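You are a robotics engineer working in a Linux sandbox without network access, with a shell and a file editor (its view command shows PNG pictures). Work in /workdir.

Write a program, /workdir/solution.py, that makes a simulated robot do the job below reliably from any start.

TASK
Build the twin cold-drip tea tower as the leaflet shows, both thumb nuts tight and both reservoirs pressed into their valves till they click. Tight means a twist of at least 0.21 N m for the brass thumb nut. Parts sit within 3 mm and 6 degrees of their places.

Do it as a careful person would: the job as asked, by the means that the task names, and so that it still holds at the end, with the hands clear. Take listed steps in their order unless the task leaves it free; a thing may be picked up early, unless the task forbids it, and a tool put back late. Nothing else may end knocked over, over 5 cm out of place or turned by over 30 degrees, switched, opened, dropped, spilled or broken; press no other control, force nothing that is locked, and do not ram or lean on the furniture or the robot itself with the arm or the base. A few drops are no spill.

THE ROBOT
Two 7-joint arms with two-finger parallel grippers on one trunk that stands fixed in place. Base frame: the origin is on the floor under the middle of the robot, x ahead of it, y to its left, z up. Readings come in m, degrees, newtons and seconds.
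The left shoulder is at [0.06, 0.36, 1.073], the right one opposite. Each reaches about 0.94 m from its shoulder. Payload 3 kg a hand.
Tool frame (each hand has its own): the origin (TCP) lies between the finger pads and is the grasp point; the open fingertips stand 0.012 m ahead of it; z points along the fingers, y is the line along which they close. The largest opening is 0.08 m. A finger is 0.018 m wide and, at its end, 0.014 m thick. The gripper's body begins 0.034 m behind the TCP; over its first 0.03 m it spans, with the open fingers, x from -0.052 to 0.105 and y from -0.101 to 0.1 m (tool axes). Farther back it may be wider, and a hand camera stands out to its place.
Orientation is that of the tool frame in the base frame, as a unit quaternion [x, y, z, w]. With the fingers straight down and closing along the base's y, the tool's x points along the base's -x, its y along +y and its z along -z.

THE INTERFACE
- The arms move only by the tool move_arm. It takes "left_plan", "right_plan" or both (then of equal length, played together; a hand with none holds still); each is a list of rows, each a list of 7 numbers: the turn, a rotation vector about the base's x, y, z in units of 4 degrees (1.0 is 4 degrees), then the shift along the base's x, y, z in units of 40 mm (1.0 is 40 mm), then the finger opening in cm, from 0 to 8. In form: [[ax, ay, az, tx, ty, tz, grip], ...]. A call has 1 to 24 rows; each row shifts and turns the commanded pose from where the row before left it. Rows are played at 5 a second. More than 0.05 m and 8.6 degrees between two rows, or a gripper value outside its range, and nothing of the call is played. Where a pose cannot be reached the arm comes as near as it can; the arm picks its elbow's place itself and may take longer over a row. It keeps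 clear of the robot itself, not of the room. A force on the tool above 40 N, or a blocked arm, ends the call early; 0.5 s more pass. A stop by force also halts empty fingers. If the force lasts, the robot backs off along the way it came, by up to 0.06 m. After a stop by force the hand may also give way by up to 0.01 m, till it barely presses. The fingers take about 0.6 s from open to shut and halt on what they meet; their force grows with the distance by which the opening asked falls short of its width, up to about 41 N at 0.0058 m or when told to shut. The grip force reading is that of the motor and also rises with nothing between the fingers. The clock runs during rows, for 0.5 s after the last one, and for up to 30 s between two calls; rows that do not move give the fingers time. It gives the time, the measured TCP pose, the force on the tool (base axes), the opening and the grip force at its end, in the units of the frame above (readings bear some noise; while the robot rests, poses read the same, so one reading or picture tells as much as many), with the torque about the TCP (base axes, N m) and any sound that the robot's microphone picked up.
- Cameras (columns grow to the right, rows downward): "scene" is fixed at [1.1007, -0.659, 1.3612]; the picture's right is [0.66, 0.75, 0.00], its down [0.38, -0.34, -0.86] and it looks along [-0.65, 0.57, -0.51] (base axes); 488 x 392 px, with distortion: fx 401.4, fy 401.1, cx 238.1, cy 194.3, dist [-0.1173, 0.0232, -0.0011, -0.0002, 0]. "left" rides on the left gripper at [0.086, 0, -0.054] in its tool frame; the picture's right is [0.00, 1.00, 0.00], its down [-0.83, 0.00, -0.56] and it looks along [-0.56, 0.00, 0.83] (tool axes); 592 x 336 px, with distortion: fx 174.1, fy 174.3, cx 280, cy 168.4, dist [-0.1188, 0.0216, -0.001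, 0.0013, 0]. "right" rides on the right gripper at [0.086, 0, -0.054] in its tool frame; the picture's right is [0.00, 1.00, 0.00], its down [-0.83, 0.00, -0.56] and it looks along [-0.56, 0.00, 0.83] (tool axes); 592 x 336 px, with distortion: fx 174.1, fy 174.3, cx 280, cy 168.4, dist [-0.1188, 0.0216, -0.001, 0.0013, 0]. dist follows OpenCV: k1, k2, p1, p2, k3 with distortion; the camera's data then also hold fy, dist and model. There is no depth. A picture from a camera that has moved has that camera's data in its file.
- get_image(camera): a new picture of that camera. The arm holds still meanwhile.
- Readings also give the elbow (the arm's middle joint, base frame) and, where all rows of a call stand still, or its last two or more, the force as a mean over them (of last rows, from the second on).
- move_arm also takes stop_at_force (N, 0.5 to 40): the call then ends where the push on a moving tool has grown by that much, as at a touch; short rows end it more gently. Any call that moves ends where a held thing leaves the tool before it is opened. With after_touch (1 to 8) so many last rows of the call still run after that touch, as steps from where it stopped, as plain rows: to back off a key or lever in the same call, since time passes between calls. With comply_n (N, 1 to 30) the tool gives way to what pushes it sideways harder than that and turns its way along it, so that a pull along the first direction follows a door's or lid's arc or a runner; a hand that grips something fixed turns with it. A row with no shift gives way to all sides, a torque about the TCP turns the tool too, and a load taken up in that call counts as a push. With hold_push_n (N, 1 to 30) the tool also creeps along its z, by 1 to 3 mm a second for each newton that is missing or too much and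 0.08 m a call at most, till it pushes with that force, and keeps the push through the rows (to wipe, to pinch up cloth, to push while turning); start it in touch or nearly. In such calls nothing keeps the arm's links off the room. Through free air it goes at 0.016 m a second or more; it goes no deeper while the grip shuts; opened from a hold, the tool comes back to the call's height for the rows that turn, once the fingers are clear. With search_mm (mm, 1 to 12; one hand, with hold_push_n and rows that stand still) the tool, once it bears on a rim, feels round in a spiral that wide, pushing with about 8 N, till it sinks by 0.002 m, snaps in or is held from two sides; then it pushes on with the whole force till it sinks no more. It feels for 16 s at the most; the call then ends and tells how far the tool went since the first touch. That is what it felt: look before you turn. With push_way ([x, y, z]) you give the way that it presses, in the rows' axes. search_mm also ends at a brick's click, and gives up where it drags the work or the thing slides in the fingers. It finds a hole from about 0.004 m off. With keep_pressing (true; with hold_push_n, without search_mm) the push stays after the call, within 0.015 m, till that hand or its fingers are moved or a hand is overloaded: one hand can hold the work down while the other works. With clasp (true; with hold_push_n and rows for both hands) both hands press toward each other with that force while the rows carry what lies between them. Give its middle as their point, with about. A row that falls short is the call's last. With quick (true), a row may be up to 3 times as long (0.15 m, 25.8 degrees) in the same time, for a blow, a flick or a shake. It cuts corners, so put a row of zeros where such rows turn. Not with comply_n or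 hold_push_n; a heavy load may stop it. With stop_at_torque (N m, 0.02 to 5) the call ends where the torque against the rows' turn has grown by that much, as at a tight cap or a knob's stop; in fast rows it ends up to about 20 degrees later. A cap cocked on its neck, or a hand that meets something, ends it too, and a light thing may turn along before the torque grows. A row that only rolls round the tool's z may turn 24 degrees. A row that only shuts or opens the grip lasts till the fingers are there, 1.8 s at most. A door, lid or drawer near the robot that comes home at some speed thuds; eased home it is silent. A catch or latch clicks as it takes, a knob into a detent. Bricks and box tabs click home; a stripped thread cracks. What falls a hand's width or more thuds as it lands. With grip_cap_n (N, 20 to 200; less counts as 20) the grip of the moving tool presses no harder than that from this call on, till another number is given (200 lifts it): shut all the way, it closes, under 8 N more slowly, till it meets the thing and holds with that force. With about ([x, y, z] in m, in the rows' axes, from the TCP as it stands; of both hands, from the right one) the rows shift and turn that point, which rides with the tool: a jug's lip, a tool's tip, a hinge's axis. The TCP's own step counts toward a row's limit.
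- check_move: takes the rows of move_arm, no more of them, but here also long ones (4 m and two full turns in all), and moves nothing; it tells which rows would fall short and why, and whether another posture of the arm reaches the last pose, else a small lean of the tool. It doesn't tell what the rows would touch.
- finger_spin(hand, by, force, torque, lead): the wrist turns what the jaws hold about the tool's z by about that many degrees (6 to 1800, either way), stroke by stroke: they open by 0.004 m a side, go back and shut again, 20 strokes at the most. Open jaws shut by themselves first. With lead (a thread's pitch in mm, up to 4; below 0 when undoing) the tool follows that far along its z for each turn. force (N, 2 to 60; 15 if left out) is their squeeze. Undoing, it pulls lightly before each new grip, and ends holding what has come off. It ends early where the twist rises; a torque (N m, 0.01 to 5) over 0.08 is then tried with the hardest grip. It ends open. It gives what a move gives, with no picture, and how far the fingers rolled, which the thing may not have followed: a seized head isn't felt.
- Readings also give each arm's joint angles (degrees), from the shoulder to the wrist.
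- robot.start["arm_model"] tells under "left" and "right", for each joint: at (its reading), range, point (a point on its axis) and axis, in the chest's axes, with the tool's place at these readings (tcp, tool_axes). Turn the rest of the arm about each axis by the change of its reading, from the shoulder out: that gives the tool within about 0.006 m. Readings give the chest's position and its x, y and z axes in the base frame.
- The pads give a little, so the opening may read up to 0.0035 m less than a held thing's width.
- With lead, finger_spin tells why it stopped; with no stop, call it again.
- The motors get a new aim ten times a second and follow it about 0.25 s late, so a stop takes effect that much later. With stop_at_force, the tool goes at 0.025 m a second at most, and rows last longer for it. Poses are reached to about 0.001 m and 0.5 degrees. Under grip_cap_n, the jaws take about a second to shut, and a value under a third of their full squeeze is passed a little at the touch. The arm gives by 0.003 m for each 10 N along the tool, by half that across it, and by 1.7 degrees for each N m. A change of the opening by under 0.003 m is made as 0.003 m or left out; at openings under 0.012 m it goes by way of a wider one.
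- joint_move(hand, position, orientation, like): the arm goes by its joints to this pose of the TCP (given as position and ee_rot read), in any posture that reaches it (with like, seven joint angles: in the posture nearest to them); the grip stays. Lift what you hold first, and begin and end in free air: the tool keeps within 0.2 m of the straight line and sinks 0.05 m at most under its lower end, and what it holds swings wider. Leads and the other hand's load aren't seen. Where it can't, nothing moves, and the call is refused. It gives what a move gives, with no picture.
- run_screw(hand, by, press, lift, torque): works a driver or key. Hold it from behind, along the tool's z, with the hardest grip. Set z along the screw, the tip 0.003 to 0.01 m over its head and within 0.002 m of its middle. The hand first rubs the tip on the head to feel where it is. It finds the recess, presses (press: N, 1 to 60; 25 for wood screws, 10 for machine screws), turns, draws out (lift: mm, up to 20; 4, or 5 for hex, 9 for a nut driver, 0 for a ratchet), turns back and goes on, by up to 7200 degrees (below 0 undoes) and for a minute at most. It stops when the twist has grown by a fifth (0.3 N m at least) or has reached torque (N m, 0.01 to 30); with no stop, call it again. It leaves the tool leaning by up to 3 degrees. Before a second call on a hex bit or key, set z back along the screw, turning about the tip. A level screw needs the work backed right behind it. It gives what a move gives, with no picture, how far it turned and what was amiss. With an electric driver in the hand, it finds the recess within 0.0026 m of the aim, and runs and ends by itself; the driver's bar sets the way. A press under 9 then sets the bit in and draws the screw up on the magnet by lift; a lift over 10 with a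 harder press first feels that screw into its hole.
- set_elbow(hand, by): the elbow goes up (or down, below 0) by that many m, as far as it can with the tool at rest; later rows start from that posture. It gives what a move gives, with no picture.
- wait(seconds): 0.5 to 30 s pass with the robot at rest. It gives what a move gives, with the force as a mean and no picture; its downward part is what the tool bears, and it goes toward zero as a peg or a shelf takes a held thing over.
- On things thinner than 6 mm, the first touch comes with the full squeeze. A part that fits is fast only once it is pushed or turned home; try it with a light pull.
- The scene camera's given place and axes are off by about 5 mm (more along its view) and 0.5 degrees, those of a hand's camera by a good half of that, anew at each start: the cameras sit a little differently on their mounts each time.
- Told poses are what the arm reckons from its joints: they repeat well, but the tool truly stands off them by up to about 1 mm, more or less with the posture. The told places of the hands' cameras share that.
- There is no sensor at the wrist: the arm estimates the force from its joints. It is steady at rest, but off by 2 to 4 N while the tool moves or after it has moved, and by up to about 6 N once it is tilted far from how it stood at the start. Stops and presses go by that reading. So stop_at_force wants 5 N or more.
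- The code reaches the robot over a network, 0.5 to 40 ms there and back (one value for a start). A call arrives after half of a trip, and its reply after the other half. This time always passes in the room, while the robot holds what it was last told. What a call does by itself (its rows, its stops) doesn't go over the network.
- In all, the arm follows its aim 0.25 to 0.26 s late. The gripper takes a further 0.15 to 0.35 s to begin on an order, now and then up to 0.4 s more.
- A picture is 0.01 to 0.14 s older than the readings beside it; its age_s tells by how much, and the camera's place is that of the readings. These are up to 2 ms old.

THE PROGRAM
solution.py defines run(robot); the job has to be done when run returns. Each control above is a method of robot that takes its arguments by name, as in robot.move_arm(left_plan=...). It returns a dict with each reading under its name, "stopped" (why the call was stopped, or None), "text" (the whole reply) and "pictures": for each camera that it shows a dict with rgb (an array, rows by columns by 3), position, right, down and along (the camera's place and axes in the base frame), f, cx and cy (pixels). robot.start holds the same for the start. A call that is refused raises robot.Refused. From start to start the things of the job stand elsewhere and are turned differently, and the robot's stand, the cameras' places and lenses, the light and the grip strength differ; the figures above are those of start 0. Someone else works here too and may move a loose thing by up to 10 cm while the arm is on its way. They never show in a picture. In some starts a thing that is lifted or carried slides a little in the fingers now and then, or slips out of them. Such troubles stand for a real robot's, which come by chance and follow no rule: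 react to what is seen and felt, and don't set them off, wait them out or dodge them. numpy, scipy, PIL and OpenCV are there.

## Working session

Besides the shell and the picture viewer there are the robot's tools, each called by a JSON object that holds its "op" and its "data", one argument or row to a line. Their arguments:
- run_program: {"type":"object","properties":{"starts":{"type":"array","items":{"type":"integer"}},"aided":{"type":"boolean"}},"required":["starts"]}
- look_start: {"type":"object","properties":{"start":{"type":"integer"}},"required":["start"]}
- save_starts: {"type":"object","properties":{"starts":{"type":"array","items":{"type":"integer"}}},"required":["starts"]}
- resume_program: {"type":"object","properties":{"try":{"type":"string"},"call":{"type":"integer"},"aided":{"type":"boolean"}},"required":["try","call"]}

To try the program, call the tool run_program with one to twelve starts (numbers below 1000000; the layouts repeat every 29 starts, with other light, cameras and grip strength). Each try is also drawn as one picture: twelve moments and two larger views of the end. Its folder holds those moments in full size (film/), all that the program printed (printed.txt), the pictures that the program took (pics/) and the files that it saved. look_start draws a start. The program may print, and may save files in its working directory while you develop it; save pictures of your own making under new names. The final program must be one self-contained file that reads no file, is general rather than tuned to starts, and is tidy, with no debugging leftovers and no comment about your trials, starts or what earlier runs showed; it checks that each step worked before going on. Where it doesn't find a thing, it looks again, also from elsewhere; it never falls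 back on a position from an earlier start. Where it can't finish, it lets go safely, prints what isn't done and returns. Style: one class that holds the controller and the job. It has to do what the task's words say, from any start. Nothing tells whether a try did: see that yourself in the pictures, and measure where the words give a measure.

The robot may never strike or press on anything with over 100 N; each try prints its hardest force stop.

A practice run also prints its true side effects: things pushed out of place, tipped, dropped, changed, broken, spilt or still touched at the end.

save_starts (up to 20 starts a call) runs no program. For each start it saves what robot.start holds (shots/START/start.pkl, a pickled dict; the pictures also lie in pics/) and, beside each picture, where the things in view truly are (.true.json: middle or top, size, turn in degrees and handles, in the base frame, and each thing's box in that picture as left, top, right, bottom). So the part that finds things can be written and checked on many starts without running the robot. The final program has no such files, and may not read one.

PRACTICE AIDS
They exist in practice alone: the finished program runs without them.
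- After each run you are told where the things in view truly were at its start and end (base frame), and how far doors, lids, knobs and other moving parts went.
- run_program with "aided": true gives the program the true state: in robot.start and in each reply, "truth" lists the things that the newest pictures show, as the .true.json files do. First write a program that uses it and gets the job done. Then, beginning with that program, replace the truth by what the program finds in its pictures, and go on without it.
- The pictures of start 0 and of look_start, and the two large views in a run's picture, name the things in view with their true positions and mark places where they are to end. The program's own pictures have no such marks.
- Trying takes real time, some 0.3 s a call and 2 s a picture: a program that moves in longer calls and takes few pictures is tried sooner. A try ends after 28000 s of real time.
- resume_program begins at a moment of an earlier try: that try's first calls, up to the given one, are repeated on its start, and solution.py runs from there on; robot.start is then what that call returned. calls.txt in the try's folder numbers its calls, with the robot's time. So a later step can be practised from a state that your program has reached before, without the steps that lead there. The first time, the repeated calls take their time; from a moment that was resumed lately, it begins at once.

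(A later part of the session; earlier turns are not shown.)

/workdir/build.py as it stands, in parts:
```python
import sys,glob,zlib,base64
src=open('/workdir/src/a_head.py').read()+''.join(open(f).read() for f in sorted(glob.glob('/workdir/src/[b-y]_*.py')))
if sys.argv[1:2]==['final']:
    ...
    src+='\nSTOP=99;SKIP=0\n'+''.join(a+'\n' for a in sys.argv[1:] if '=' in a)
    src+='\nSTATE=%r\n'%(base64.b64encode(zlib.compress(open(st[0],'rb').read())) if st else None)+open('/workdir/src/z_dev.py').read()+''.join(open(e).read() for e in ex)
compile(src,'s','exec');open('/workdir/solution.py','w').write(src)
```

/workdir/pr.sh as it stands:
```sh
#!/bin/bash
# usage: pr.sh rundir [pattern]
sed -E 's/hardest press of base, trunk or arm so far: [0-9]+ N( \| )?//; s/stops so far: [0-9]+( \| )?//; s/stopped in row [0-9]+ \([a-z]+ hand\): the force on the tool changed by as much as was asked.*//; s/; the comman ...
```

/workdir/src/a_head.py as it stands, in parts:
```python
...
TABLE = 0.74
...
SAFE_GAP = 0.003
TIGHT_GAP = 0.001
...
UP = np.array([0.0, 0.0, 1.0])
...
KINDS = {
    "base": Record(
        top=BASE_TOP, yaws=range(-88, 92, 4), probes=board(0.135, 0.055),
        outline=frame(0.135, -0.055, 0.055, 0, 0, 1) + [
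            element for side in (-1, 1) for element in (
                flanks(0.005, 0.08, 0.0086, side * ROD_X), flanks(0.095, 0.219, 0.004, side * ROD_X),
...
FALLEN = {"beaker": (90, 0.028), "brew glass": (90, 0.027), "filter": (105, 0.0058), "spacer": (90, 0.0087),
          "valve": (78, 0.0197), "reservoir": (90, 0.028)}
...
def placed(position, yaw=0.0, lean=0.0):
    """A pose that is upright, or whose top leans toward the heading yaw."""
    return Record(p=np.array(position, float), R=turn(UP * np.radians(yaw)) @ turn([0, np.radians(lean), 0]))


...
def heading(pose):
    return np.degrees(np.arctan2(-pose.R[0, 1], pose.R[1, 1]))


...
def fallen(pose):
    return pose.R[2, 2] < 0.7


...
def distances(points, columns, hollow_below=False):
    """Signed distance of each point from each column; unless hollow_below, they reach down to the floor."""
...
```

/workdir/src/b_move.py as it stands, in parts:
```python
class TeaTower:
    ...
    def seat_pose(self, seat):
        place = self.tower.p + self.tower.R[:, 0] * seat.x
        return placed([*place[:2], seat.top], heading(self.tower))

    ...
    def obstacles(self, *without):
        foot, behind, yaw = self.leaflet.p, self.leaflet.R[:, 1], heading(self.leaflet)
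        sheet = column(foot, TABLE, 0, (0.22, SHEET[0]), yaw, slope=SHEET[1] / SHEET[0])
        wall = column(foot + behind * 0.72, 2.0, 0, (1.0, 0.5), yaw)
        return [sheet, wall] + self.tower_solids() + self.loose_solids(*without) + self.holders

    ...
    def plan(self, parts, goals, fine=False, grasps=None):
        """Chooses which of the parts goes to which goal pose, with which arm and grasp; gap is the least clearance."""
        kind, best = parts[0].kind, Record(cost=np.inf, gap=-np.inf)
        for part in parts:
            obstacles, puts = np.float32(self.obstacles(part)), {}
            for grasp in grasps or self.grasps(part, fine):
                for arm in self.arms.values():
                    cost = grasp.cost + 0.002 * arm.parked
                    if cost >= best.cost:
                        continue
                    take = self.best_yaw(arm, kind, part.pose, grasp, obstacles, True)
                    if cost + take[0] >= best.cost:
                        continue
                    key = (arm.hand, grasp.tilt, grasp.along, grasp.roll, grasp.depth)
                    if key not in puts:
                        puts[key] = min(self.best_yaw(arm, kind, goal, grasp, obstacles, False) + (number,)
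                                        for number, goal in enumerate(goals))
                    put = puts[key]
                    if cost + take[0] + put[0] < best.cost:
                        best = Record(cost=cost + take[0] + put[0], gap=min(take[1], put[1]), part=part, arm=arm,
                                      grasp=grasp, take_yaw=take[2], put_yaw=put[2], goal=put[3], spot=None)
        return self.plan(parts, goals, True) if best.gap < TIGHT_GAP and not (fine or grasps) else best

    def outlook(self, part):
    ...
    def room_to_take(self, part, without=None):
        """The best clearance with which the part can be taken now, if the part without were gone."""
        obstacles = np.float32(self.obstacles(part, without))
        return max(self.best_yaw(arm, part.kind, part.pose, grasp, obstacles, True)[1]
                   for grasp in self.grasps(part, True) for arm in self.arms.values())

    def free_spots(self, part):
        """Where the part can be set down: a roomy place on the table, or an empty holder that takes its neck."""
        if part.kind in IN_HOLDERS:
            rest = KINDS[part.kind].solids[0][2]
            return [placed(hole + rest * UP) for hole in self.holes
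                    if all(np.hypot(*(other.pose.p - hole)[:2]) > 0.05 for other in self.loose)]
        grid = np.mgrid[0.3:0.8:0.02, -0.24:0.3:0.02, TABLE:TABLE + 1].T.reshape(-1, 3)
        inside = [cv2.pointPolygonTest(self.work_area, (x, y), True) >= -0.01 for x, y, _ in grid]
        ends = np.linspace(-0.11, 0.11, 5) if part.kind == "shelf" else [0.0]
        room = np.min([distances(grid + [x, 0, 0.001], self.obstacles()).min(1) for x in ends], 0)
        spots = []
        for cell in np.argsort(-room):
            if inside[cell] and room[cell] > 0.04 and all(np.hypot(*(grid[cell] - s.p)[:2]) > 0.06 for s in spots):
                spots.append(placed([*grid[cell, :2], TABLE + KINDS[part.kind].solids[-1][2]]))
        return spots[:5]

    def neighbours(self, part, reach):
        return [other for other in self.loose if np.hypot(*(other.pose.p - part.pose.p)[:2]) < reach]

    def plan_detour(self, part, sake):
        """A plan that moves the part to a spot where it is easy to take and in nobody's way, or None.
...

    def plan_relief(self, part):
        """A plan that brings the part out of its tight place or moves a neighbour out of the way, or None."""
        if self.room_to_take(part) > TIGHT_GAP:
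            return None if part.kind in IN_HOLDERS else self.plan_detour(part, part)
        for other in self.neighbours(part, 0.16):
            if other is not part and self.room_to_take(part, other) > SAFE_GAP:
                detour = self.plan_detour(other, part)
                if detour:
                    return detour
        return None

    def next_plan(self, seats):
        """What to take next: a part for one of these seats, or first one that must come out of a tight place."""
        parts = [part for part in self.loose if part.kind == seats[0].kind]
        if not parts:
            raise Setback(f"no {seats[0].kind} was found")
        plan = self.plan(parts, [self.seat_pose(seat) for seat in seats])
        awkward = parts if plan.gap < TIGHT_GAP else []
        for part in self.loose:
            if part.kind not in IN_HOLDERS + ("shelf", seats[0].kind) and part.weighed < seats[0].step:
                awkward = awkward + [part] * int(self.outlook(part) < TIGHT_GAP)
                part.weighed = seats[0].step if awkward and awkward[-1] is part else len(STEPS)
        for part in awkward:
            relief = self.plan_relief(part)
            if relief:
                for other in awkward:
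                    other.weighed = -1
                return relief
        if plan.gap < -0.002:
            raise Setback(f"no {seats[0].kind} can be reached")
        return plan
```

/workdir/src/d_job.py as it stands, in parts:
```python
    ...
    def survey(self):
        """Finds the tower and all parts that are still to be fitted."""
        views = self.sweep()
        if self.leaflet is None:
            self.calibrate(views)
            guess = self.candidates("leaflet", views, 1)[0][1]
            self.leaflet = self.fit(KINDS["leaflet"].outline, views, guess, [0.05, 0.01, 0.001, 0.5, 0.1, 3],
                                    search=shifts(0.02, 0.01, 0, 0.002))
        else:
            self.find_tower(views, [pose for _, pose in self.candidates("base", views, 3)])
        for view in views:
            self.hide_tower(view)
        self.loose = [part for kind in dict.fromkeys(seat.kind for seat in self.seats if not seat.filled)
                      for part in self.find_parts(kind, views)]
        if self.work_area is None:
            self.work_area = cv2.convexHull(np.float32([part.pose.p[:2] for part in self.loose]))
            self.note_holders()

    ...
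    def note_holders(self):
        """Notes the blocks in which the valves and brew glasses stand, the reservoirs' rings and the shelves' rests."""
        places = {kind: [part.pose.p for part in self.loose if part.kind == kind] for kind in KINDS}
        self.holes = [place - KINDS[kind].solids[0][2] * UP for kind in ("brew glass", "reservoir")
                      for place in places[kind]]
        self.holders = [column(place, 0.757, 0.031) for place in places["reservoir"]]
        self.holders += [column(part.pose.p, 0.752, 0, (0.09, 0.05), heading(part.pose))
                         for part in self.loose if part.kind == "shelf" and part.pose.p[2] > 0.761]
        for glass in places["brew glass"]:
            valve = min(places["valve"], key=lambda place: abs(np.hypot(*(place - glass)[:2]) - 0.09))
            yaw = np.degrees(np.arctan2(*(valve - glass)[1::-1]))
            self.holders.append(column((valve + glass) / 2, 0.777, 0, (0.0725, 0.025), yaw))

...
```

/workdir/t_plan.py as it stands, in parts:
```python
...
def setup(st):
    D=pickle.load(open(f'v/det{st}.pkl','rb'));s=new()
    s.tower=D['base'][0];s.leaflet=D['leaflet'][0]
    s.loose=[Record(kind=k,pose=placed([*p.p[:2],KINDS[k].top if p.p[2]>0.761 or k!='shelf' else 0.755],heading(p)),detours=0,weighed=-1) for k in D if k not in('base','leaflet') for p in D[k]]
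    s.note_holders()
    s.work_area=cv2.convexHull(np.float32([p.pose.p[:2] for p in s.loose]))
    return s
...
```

```bash
cd /workdir; export OMP_NUM_THREADS=1; cat > ed.py <<'E'
A,B,C,D,Z=('/workdir/src/'+n for n in('a_head.py','b_move.py','c_see.py','d_job.py','z_dev.py'))
def sub(f,a,b):
    s=open(f).read();assert s.count(a)==1,(f,a[:70],s.count(a));open(f,'w').write(s.replace(a,b))
def between(f,a,b,new):
    s=open(f).read();i=s.index(a);j=s.index(b,i+1) if b else len(s);open(f,'w').write(s[:i]+new+s[j:])
E
python - <<'E'
from ed import *
between(B,'    def free_spots(','    def neighbours(','''    def clearings(self, part):
        """Roomy places on the table, the roomiest first."""
        grid = np.mgrid[0.3:0.86:0.02, -0.24:0.3:0.02, TABLE:TABLE + 1].T.reshape(-1, 3)
        inside = [cv2.pointPolygonTest(self.work_area, (x, y), True) >= -0.01 for x, y, _ in grid]
        ends = np.linspace(-0.11, 0.11, 5) if part.kind == "shelf" else [0.0]
        room = np.min([distances(grid + [x, 0, 0.001], self.obstacles(part)).min(1) for x in ends], 0)
        places = []
        for cell in np.argsort(-room):
            if inside[cell] and room[cell] > 0.045 and all(np.linalg.norm(grid[cell] - p) > 0.06 for p in places):
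                places.append(grid[cell])
        return places[:10]

    def free_spots(self, part):
        """Where the part can be stood: a roomy place on the table, or an empty holder that takes its neck."""
        solids = KINDS[part.kind].solids
        if part.kind not in IN_HOLDERS:
            return [placed(place + solids[-1][2] * UP) for place in self.clearings(part)[:6]]
        return [placed(hole.p + solids[0][2] * UP) for hole in self.holes if hole.radius >= solids[1][0]
                and all(np.hypot(*(other.pose.p - hole.p)[:2]) > 0.05 for other in self.loose)]

''')
sub(B,'''    def plan_relief(self, part):
        """A plan that brings the part out of its tight place or moves a neighbour out of the way, or None."""
''','''    def plan_righting(self, part):
        """A plan that stands a fallen part up, or that first lays it where there is room to do so, or None."""
        spots = self.free_spots(part)
        plan = self.plan([part], spots) if spots else None
        if plan and plan.gap > TIGHT_GAP:
            plan.spot = spots[plan.goal]
            return plan
        (lean, height), length = FALLEN[part.kind], KINDS[part.kind].solids[-1][2]
        beds = [placed(place + placed(UP, yaw).R @ (length / 2, 0, height), yaw, lean)
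                for place in self.clearings(part) for yaw in range(0, 360, 20)]
        moves = [self.plan([part], [bed]) for bed in beds]
        beds, moves = ([item for item, move in zip(items, moves) if move.gap > TIGHT_GAP] for items in (beds, moves))
        if not beds:
            return None
        spots += [self.seat_pose(seat) for seat in self.open_seats() if seat.kind == part.kind]
        loose, self.loose = self.loose, [other for other in self.loose if other is not part]
        backward = self.plan([Record(kind=part.kind, pose=spot) for spot in spots], beds,
                             grasps=self.grasps(Record(kind=part.kind, pose=beds[0]), True))
        self.loose = loose
        if backward.gap < SAFE_GAP:
            return None
        moves[backward.goal].spot = beds[backward.goal]
        return moves[backward.goal]

    def plan_relief(self, part):
        """A plan that brings the part out of its tight place or moves a neighbour out of the way, or None."""
        if fallen(part.pose):
            plan = self.plan_righting(part) if part.detours < 4 else None
            if plan:
                return plan
''')
sub(B,'''            return None if part.kind in IN_HOLDERS else self.plan_detour(part, part)''',
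'''            return None if part.kind in IN_HOLDERS or fallen(part.pose) else self.plan_detour(part, part)''')
sub(B,'''    def next_plan(self, seats):''','''    def open_seats(self):
        """The empty seats of the first step that is not complete."""
        step = min((seat.step for seat in self.seats if not seat.filled), default=None)
        return [seat for seat in self.seats if seat.step == step and not seat.filled]

    def next_plan(self, seats):''')
sub(B,'''        return self.plan(parts, goals, True) if best.gap < TIGHT_GAP and not (fine or grasps) else best
''','''        if best.gap < TIGHT_GAP and not (fine or grasps or fallen(parts[0].pose)):
            return self.plan(parts, goals, True)
        return best

    def polish(self, plan, goals):
        """Varies the grasp of a tight plan a little, for more clearance."""
        if not -0.01 < plan.gap < SAFE_GAP or fallen(plan.part.pose):
            return plan
        grasp, rolls = plan.grasp, (0, -2, 2) if plan.part.kind == "shelf" else (0,)
        return self.plan([plan.part], goals, grasps=[
            Record(**{**vars(grasp), "tilt": grasp.tilt + tilt, "roll": grasp.roll + roll,
                      "depth": max(0.0, grasp.depth - lift), "cost": lift})
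            for lift in (0.0, 0.003) for tilt in (0, -2, 2, -4, 4) for roll in rolls])
''')
sub(B,'''        plan = self.plan(parts, [self.seat_pose(seat) for seat in seats])
        awkward =''','''        goals = [self.seat_pose(seat) for seat in seats]
        plan = self.polish(self.plan(parts, goals), goals)
        awkward =''')
sub(D,'''        self.holes = [place - KINDS[kind].solids[0][2] * UP for kind in ("brew glass", "reservoir")
                      for place in places[kind]]
''','''        self.holes = [Record(p=place - KINDS[kind].solids[0][2] * UP, radius=KINDS[kind].solids[1][0])
                      for kind in IN_HOLDERS for place in places[kind]]
''')
sub(D,'''            self.work_area = cv2.convexHull(np.float32([part.pose.p[:2] for part in self.loose]))
''','''            self.work_area = cv2.convexHull(np.float32([part.pose.p[:2] + (x, 0) for part in self.loose for x in (0, 0.2)]))
''')
sub('t_plan.py','[p.pose.p[:2] for p in s.loose]','[p.pose.p[:2]+(x,0) for p in s.loose for x in (0,.2)]')
E
cat > t_fall.py <<'E'
from t_plan import *
rng=np.random.default_rng(int(sys.argv[1]))
def lay(s,part):
    lean,h=FALLEN[part.kind];L=KINDS[part.kind].solids[-1][2];ob=s.obstacles(part)
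    for _ in range(1000):
        yaw=rng.uniform(-180,180);c=np.r_[part.pose.p[:2]+rng.normal(0,0.05,2),TABLE]
        pose=placed(c+placed(UP,yaw).R@(L/2,0,h),yaw,lean)
        pts=np.array([pose.p-pose.R[:,2]*t for t in np.linspace(0.01,L-.01,5)]);pts[:,2]=0.745
        if distances(pts,ob).min()>max(x[0] for x in KINDS[part.kind].solids) and c[1]>-0.26 and c[0]>0.25: part.pose=pose;return
for _ in range(int(sys.argv[2])):
    st=rng.integers(29);s=setup(st);kind=rng.choice(list(FALLEN)+['beaker','brew glass']);step=[x.step for x in s.seats if x.kind==kind][0]
    for x in s.seats: x.filled=x.step<step
    s.loose=[p for p in s.loose if any(x.kind==p.kind and not x.filled for x in s.seats)]
    for p in s.loose: p.weighed=99
    two=[p for p in s.loose if p.kind==kind];k=rng.integers(2);part=two[k];s.loose=[p for p in s.loose if p is not two[1-k]];s.open_seats()[rng.integers(2)].filled=True
    lay(s,part);line='L%d %s at %s yaw %.0f:'%(st,kind,(part.pose.p[:2]*1e3).round(),heading(part.pose));t0=time.time()
    for _ in range(4):
        try: P=s.next_plan(s.open_seats())
        except Setback as e: line+=' FAIL room %.0f'%(1e3*s.room_to_take(part));break
        line+=' [%s %s t%d g%.0f -> %s]'%(P.part.kind[:4],P.arm.hand[0],P.grasp.tilt,P.gap*1e3,'seat' if P.spot is None else '%s %s'%((P.spot.p[:2]*1e3).round(),'bed %.0f'%heading(P.spot) if fallen(P.spot) else 'up'))
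        if P.spot is None: break
        P.part.pose=P.spot;P.part.detours+=1
    print(line,'T%.0f'%(time.time()-t0),flush=True)
E
(python t_plan.py 3 10 12 16 18 27 > /tmp/p0.txt 2>&1 &); timeout 500 python t_fall.py 0 30; cat /tmp/p0.txt
```

```text
L24 reservoir at [759. -21.] yaw 149: FAIL room -26 T19
L18 valve at [785. 204.] yaw 140: [valv l t58 g4 -> seat] T0
L19 valve at [483. 162.] yaw 140: [valv l t58 g4 -> seat] T0
L1 beaker at [ 343. -250.] yaw -18: [filt r t-8 g17 -> [ 860. -240.] up] [beak r t-38 g14 -> seat] T15
L22 beaker at [ 279. -187.] yaw -72: [beak r t110 g1 -> [ 656. -249.] bed -60] [beak r t53 g5 -> seat] T28
L21 brew glass at [749. 128.] yaw -118: FAIL room -7 T28
L7 beaker at [ 358. -177.] yaw 20: FAIL room -4 T17
L14 reservoir at [ 620. -266.] yaw -57: [rese r t-48 g6 -> seat] T0
L3 beaker at [893.  34.] yaw 145: FAIL room -inf T5
L6 brew glass at [662. 117.] yaw -166: FAIL room -8 T21
L14 reservoir at [ 758. -158.] yaw -34: [rese r t63 g9 -> seat] T0
L18 brew glass at [507. 184.] yaw 0: [brew l t-90 g1 -> [ 333. -140.] bed -100] [brew l t-38 g7 -> seat] T24
L1 beaker at [ 719. -245.] yaw -79: [beak r t-38 g14 -> seat] T0
L10 beaker at [ 413. -202.] yaw -117: [beak r t90 g9 -> [ 729. -111.] bed -160] [beak r t58 g3 -> seat] T15
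L12 valve at [499.  85.] yaw -26: FAIL room -19 T18
L22 beaker at [ 594. -238.] yaw -85: [beak r t53 g5 -> seat] T0
L14 reservoir at [ 748. -162.] yaw -42: [rese r t63 g11 -> seat] T0
L15 beaker at [ 826. -250.] yaw -107: [beak r t-38 g14 -> seat] T0
L24 brew glass at [484. 123.] yaw -59: [brew l t-80 g3 -> [440. 216.] bed 60] [brew l t-48 g10 -> seat] T22
L6 beaker at [ 735. -180.] yaw -166: [beak r t90 g6 -> [ 676. -249.] bed -60] [beak r t-33 g6 -> seat] T22
L11 valve at [861.  34.] yaw 18: FAIL room -12 T9
L24 spacer at [ 646. -112.] yaw -123: FAIL room -25 T20
L5 spacer at [614. -20.] yaw -169: FAIL room -20 T21
L25 filter at [ 742. -205.] yaw -87: [filt r t-58 g2 -> seat] T0
L25 filter at [ 752. -185.] yaw 171: FAIL room 22 T21
L17 brew glass at [440. 123.] yaw 170: FAIL room -1 T13
L24 reservoir at [825. -43.] yaw -52: FAIL room -15 T9
L17 brew glass at [402. 104.] yaw -151: FAIL room -2 T12
L18 beaker at [932. -43.] yaw -79: FAIL room -inf T6
L17 filter at [ 596. -243.] yaw -68: [filt r t-58 g2 -> seat] T0
3  beak:l,t-40,g6 shel:l,t0,a25,s0,r0,g5 [@3 rese:r,t24,g15 [ 805. -125.]->[700.  41.]] [@3 nut:r,t-32,g3 [ 885. -149.]->[ 400. -180.]] spac:l,t-40,g10 shel:l,t16,a-5,s-11,r6 shallow,g4 nut:r,t-16,g7 T67
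10  [@0 filt:r,t44,g3 [901. -43.]->[860. -60.]] shel:l,t0,a25,s0,r0,g5 shel:l,t14,a45,s-5,r6 shallow,g4 nut:r,t-16,g7 nut:r,t-24,g7 T40
12  shel:l,t0,a35,s0,r0,g5 [@5 rese:r,t16,g14 [ 742. -149.]->[581.  34.]] shel:l,t0,a-45,s0,r0,g5 nut:r,t48,g7 T114
16  <T [904. -90.] yaw58 pt[ 12.  51. -44.] ob32[ 813. -120.   28.  824.]> beak:r,t-46 shallow,g0 shel:l,t0,a45,s0,r0,g5 spac:l,t-40,g10 spac:l,t-40,g10 shel:l,t0,a-35,s0,r0,g4 nut:r,t-16,g7 T31
18  shel:l,t-2,a35,s0,r0 shallow,g4 spac:r,t-40,g10 shel:l,t14,a45,s-5,r6 shallow,g4 nut:r,t-8,g7 nut:r,t-8,g7 T23
27  beak:r,t-26 shallow,g3 shel:l,t0,a45,s0,r0,g5 shel:l,t16,a5,s5,r-2 shallow,g6 nut:r,t-24,g7 T25
```

```bash
cd /workdir; export W=170; ./pr.sh 021_start32 | awk '/TAKE #398/,/TAKE #504/' | grep -vE 'is_there|TRUTH' | head -60;  ./pr.sh 021_start32 | awk '/TAKE #605/,/END/' | grep -vE 'is_there|TRUTH' | head -30; for r in 30 32 36 39; do ./pr.sh 021_start$r 'SLID|FIT|first touch' | grep -B1 -E 'SLID|first touch' | cut -c1-130 | grep -v '^--' | head -30; done
```

```text
TAKE #398 t621 real1571 shelf left [671. 268. 768.] tilt -20 along -95 aside -11 roll 8 yaws 2 -5 gap 3.1 
     approach.locate #403 p [671.4 269.1 767.3] d [ 0.6  0.8 -0.4] [-0.    0.01 -0.04] q1.00 n246
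     approach.locate #405 p [671.4 268.9 767.4] d [-0.  -0.2  0.1] [-0.    0.07  0.03] q0.97 n520
   lower #407 799.7->769.7 at 769.9  F [-0.3, 2.0, 1.4] M [-0.24, 0.04, -0.05] w79.9
   fingers 0.0 -> 52.6 gf 33.7
     take         #410 p [-91.4   1.6  36. ] d [-1.9  1.6 -0.1] [-1.16  0.39 -2.8 ] q0.88 n194
   lower #411 769.6->804.6 at 805.5  F [2.9, 2.2, -3.7] M [-0.28, 0.3, -0.07] w52.4
 FIT #411 shelf 0.0
     check_grip   #414 p [-91.4   1.6  36. ] d [ 0. -0.  0.] [ 0.  0. -0.] q0.24 n51
     check_grip   #414 p [-85.6   1.4  45.2] d [ 5.8 -0.1  9.2] [-3.53 10.72  0.2 ] q0.43 n113
   !SLID #414 [-85.6   1.4  45.2] tilt 11.1 w51.7 true-belief [-0.2 -3.   6.3] tilt 11
     check_grip   #419 p [-85.6   1.4  45.2] d [-0.  0. -0.] [-0.01  0.02  0.  ] q0.37 n98
     check_grip   #419 p [-80.1   1.4  52.9] d [ 5.4 -0.   7.7] [-4.43  2.76  0.62] q0.68 n180
   !SLID #419 [-80.1   1.4  52.9] tilt 15.2 w51.7 true-belief [-1.3 -4.1  5.2] tilt 14
     check_grip   #423 p [-80.1   1.4  52.9] d [-0. -0. -0.] [ 0.  0. -0.] q0.63 n166
     check_grip   #423 p [-75.1   1.3  60. ] d [ 5.  -0.1  7.1] [-0.11  2.51 -0.04] q0.91 n238
   !SLID #423 [-75.1   1.3  60. ] tilt 17.5 w51.7 true-belief [-7.4 -3.3 -2.2] tilt 14
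     check_grip   #427 p [-75.2   1.3  60. ] d [-0.1 -0.  -0.1] [ 0.   -0.02 -0.  ] q0.57 n149
     check_grip   #427 p [-75.7   1.7  59.9] d [-0.6  0.3 -0.1] [ 0.38  0.13 -0.07] q0.52 n135
   grip #427 [-75.1   1.3  60. ] tilt 17.4 w51.7 true-belief [-6.1 -3.4 -2.3] tilt 14
     find_tower   #427 p [604.6 -80.2 766.5] d [ 0.2 -0.8  0.5] [-0.02  0.01  0.32] q0.72 n781
     aim          #427 p [604.3 -80.4 990.7] d [-0.3 -0.2  0.7] [ 0.   -0.02  0.04] q0.55 n87
     check_grip   #431 p [-75.2   1.3  60. ] d [-0.  -0.  -0.1] [-0.   -0.02  0.  ] q0.73 n191
     check_grip   #431 p [-73.    1.3  63. ] d [ 2.1 -0.1  3. ] [ 1.09  1.04 -0.24] q0.98 n257
   !SLID #431 [-73.    1.3  63. ] tilt 1.6 w51.7 true-belief [-8.9 -3.3 -4.5] tilt 3
     aim          #431 p [604.3 -80.4 991. ] d [-0.3 -0.2  1. ] [-0.    0.01  0.02] q0.67 n140
     check_grip   #433 p [-73.    1.3  63. ] d [-0.   0.  -0.1] [-0.   -0.02  0.  ] q0.98 n257
     check_grip   #433 p [-73.1   1.3  62.9] d [-0.1  0.  -0.1] [-0.06 -0.07  0.02] q0.98 n256
   grip #433 [-73.    1.3  63. ] tilt 0.3 w51.7 true-belief [-8.8 -3.1 -5.3] tilt 5
     aim          #433 p [604.3 -80.4 991. ] d [-0.3 -0.2  1. ] [-0.01  0.01  0.02] q0.66 n179
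   home 979.9
   lower #435 1014.9->990.9 at 1011.7 TOUCH F [3.8, 1.2, 1.9] M [-0.23, 0.52, -0.13] w51.7
   #436 move_arm: the left tool went since the first touch: [-0.0048, -0.0029, -0.016] | stopped in row 2 (left hand): it sank and bears again, or is held from two sides
     check_grip   #437 p [-73.    1.3  63. ] d [0. 0. 0.] [ 0.  0. -0.] q0.00 n0
     check_grip   #437 p [-77.    1.3  57.2] d [-4.   0.  -5.8] [-0.53 -2.03  0.1 ] q0.96 n253
   !SLID #437 [-77.    1.3  57.2] tilt 6.5 w51.8 true-belief [ 0.5 -3.6  7.4] tilt 4
   lower #439 996.2->972.2 at 995.4 TOUCH F [1.5, 2.5, -0.5] M [-0.25, 0.28, -0.4] w51.6
   #440 move_arm: the left tool went since the first touch: [-0.0007, -0.0007, -0.0088] | stopped in row 2 (left hand): it sank and bears again, or is held from two sides
     check_grip   #441 p [-76.9   1.3  57.3] d [ 0.1 -0.   0.1] [-0.   -0.04  0.  ] q0.69 n182
     check_grip   #441 p [-81.    0.6  47.5] d [-4.  -0.7 -9.7] [-0.22 -6.5   0.78] q0.59 n155
   grip #441 [-77.    1.3  57.2] tilt 0.4 w51.6 true-belief [-8.3 -3.8 -5. ] tilt 7
   lower #443 987.4->964.2 at 986.5 TOUCH F [3.3, 3.8, 2.9] M [-0.39, 0.39, -0.31] w51.6
   #444 move_arm: the left tool went since the first touch: [-0.0001, -0.0002, -0.0011] | stopped in row 2 (left hand): it sank and bears again, or is held from two sides
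     check_grip   #445 p [-76.9   1.3  57.3] d [ 0.1 -0.   0.1] [-0.01 -0.04  0.  ] q0.57 n151
     check_grip   #445 p [-84.9   1.2  50.5] d [-7.9 -0.1 -6.7] [ 0.34 -6.41  0.8 ] q0.62 n163
   !SLID #445 [-84.9   1.2  50.5] tilt 7.0 w51.6 true-belief [ 0.7 -3.   1.1] tilt 7
   lower #447 986.4->965.2 at 985.7 TOUCH F [-0.3, 0.9, 1.1] M [-0.29, 0.36, -0.24] w51.6
   #448 move_arm: the left tool went since the first touch: [-0.0004, -0.0005, -0.0009] | stopped in row 2 (left hand): it sank and bears again, or is held from two sides
     check_grip   #449 p [-84.9   1.2  50.5] d [-0. -0. -0.] [-0.   -0.01 -0.  ] q0.43 n112
     check_grip   #449 p [-94.6   0.5  43.2] d [-9.7 -0.7 -7.3] [ 1.14 -7.14  0.96] q0.68 n180
   !SLID #449 [-94.6   0.5  43.2] tilt 7.8 w51.6 true-belief [ 6.2 -2.8 -1.5] tilt 7
   lower #451 985.7->967.1 at 985.0 TOUCH F [2.4, 0.2, -2.5] M [-0.12, 0.29, -0.14] w51.6
   #452 move_arm: the left tool went since the first touch: [0.0007, 0.0006, -0.0031]
     check_grip   #453 p [-94.6   0.5  43.2] d [ 0. -0. -0.] [ 0.   -0.01  0.  ] q0.14 n37
     check_grip   #453 p [-92.6   1.4  37.8] d [ 2.   0.8 -5.4] [-1.16  0.67 -0.85] q0.54 n144
   !SLID #453 [-92.6   1.4  37.8] tilt 0.2 w51.7 true-belief [ 2.2 -4.  -3.1] tilt 4
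Setback: the shelf does not go in.
   lower #455 979.4->1009.4 at 1005.1  F [-3.0, 1.9, -5.4] M [-0.26, 0.48, -0.25] w51.6
     check_grip   #459 p [-92.6   1.3  37.9] d [ 0. -0.  0.] [ 0.  0. -0.] q0.37 n97
     check_grip   #459 p [-93.6   1.4  36. ] d [-1.  -0.  -1.8] [-0.78  5.29  0.05] q0.64 n173
TAKE #605 t1028 real2787 shelf left [673. 274. 769.] tilt 10 along 95 aside -11 roll 8 yaws -3 -186 gap 2.1 
     approach.locate #609 p [675.5 275.  767.7] d [ 2.7  0.9 -1.3] [-0.   -0.02 -0.66] q0.71 n137
     approach.locate #611 p [673.9 275.4 768. ] d [-1.6  0.4  0.3] [-0.   -0.03 -0.39] q0.64 n240
   lower #613 799.3->769.3 at 768.8  F [0.3, 3.0, 2.3] M [-0.37, 0.02, -0.02] w79.8
   fingers 0.0 -> 52.9 gf 34.2
     take         #616 p [95.9  2.3 18.5] d [ 1.9  2.3 -0.5] [ 0.45 -0.07  1.14] q0.72 n116
   lower #617 769.1->804.1 at 804.4  F [1.3, 0.4, -1.6] M [0.01, 0.14, -0.14] w52.7
 FIT #617 shelf 0.0
     check_grip   #621 p [95.9  2.3 18.5] d [ 0. -0.  0.] [-0.  0. -0.] q0.16 n25
     check_grip   #621 p [89.8  2.  26.7] d [-6.  -0.3  8.1] [ 1.12 12.37  0.46] q0.21 n40
   !SLID #621 [89.8  2.  26.7] tilt 12.3 w51.9 true-belief [-12.1   0.7  29.9] tilt 26
     check_grip   #625 p [89.9  2.  26.7] d [ 0. -0.  0.] [ 0.  0. -0.] q0.23 n43
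     check_grip   #625 p [87.7  1.4 32.5] d [-2.2 -0.6  5.8] [-0.34 -2.08 -0.08] q0.31 n59
   !SLID #625 [87.7  1.4 32.5] tilt 10.2 w51.9 true-belief [-9.2  1.4 23. ] tilt 26
     check_grip   #629 p [87.7  1.4 32.5] d [-0. -0.  0.] [ 0.  0. -0.] q0.29 n55
     check_grip   #629 p [88.9  0.6 41.1] d [ 1.3 -0.8  8.6] [ -0.58 -14.15  -0.16] q0.41 n79
   !SLID #629 [88.9  0.6 41.1] tilt 3.6 w51.9 true-belief [-9.2  3.  15.2] tilt 26
     check_grip   #633 p [88.9  0.7 41.1] d [-0.  0. -0.] [-0.  0. -0.] q0.41 n80
     check_grip   #633 p [89.2  0.6 39.9] d [ 0.2 -0.  -1.1] [-1.93  1.38 -0.38] q0.43 n84
   !SLID #633 [89.2  0.6 39.9] tilt 3.1 w51.9 true-belief [-8.9  2.4 17. ] tilt 27
     find_tower   #633 p [602.2 -77.3 766.9] d [ 0.4 -0.1  0.9] [ 0.01 -0.    0.01] q0.70 n434
     aim          #633 p [602.3 -77.3 990.9] d [0.1 0.  0.9] [ 0.    0.   -0.01] q0.65 n60
     check_grip   #637 p [89.2  0.6 39.9] d [0. 0. 0.] [-0.  0. -0.] q0.22 n44
     check_grip   #637 p [90.9  0.6 40.5] d [ 1.8 -0.   0.6] [ -3.54 -13.    -0.91] q0.99 n150
   !SLID #637 [90.9  0.6 40.5] tilt 13.1 w51.8 true-belief [0.  1.8 1.6] tilt 14
     aim          #637 p [602.3 -77.3 990.9] d [0.1 0.  0.9] [ 0.    0.   -0.01] q0.65 n60
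     check_grip   #639 p [90.9  0.6 40.5] d [ 0. -0.  0.] [-0. -0. -0.] q0.99 n151
     check_grip   #639 p [91.   0.5 40.4] d [ 0.1 -0.1 -0.1] [-1.44  0.02 -0.74] q1.00 n152
   !SLID #639 [91.   0.5 40.4] tilt 1.6 w51.8 true-belief [-0.4  1.7  0.9] tilt 3
     aim          #639 p [602.3 -77.3 990.9] d [0.1 0.  0.9] [ 0.    0.   -0.01] q0.65 n60
 FIT #102 shelf 0.0
   !SLID #106 [35.5  0.4  3.2] tilt 3.4 w51.6 true-belief [0.4 0.2 0.9] tilt 3
 FIT #352 shelf 0.0
   !SLID #358 [-89.6   1.   36.3] tilt 0.3 w51.9 true-belief [ 0.3 -1.5 -0. ] tilt 0
 FIT #100 shelf 0.0
   !SLID #103 [25.9  0.2  5.1] tilt 4.7 w51.8 true-belief [ 0.  -2.1  1.1] tilt 5
   #126 move_arm: the left tool went since the first touch: [0.0001, 0.0005, -0.0003] | stopped in row 2 (left hand): it sank and 
   !SLID #127 [25.7  0.2  2.7] tilt 4.5 w51.8 true-belief [-0.3 -2.   0.6] tilt 5
   #130 move_arm: the left tool went since the first touch: [0.0, -0.0001, -0.0002] | stopped in row 2 (left hand): it sank and be
   !SLID #131 [25.3  0.2  0.4] tilt 4.6 w51.8 true-belief [-0.2 -1.8  0.7] tilt 5
   #134 move_arm: the left tool went since the first touch: [-0.0017, -0.0003, -0.0771]
   !SLID #135 [24.4  0.2 -1.7] tilt 3.8 w51.8 true-belief [ 0.9 -1.4  0.9] tilt 4
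 FIT #186 brew glass -0.042
   !SLID #192 [-0.9 -0.  -6.4] tilt 0.3 w53.6 true-belief [-0.9 -0.6  0.5] tilt 0
 FIT #314 filter 0.042
   !SLID #317 [ 0.3 -0.   4.7] tilt 0.3 w10.6 true-belief [ 0.7 -0.7 -0.5] tilt 0
 FIT #376 spacer -0.112
   !SLID #384 [-0.1  0.3  4.4] tilt 0.5 w17.3 true-belief [-1.3 -1.5  3.2] tilt 1
   #391 move_arm: the left tool went since the first touch: [-0.0019, 0.002, -0.076] | stopped in row 2 (left hand): it sank and b
   !SLID #392 [1.8 0.5 2.8] tilt 2.9 w17.0 true-belief [-2.  -1.9  3.6] tilt 0
 FIT #411 shelf 0.0
   !SLID #414 [-85.6   1.4  45.2] tilt 11.1 w51.7 true-belief [-0.2 -3.   6.3] tilt 11
   !SLID #419 [-80.1   1.4  52.9] tilt 15.2 w51.7 true-belief [-1.3 -4.1  5.2] tilt 14
   !SLID #423 [-75.1   1.3  60. ] tilt 17.5 w51.7 true-belief [-7.4 -3.3 -2.2] tilt 14
   !SLID #431 [-73.    1.3  63. ] tilt 1.6 w51.7 true-belief [-8.9 -3.3 -4.5] tilt 3
   #436 move_arm: the left tool went since the first touch: [-0.0048, -0.0029, -0.016] | stopped in row 2 (left hand): it sank and
   !SLID #437 [-77.    1.3  57.2] tilt 6.5 w51.8 true-belief [ 0.5 -3.6  7.4] tilt 4
   #440 move_arm: the left tool went since the first touch: [-0.0007, -0.0007, -0.0088] | stopped in row 2 (left hand): it sank an
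   #444 move_arm: the left tool went since the first touch: [-0.0001, -0.0002, -0.0011] | stopped in row 2 (left hand): it sank an
   !SLID #445 [-84.9   1.2  50.5] tilt 7.0 w51.6 true-belief [ 0.7 -3.   1.1] tilt 7
   #448 move_arm: the left tool went since the first touch: [-0.0004, -0.0005, -0.0009] | stopped in row 2 (left hand): it sank an
   !SLID #449 [-94.6   0.5  43.2] tilt 7.8 w51.6 true-belief [ 6.2 -2.8 -1.5] tilt 7
   #452 move_arm: the left tool went since the first touch: [0.0007, 0.0006, -0.0031]
   !SLID #453 [-92.6   1.4  37.8] tilt 0.2 w51.7 true-belief [ 2.2 -4.  -3.1] tilt 4
 FIT #147 beaker -0.042
   !SLID #154 [-2.  -0.2 -4. ] tilt 1.2 w55.1 true-belief [-0.3 -0.3  2.6] tilt 0
 FIT #176 shelf 0.0
   #195 move_arm: the left tool went since the first touch: [-0.0003, -0.0064, -0.0167] | stopped in row 2 (left hand): it sank an
   !SLID #196 [27.1  0.3 -3.5] tilt 3.9 w52.1 true-belief [ 2.1 -1.   1. ] tilt 4
   #199 move_arm: the left tool went since the first touch: [0.0, 0.0002, -0.0798] | 
   !SLID #200 [26.5 -0.1 -4.8] tilt 2.1 w52.1 true-belief [ 1.3 -0.6  0.9] tilt 2
   #203 move_arm: the left tool went since the first touch: [-0.0007, -0.0006, -0.0031] | stopped in row 2 (left hand): it sank an
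   !SLID #204 [28.   0.  -7.3] tilt 1.8 w52.1 true-belief [ 0.  -1.4  3.2] tilt 0
```

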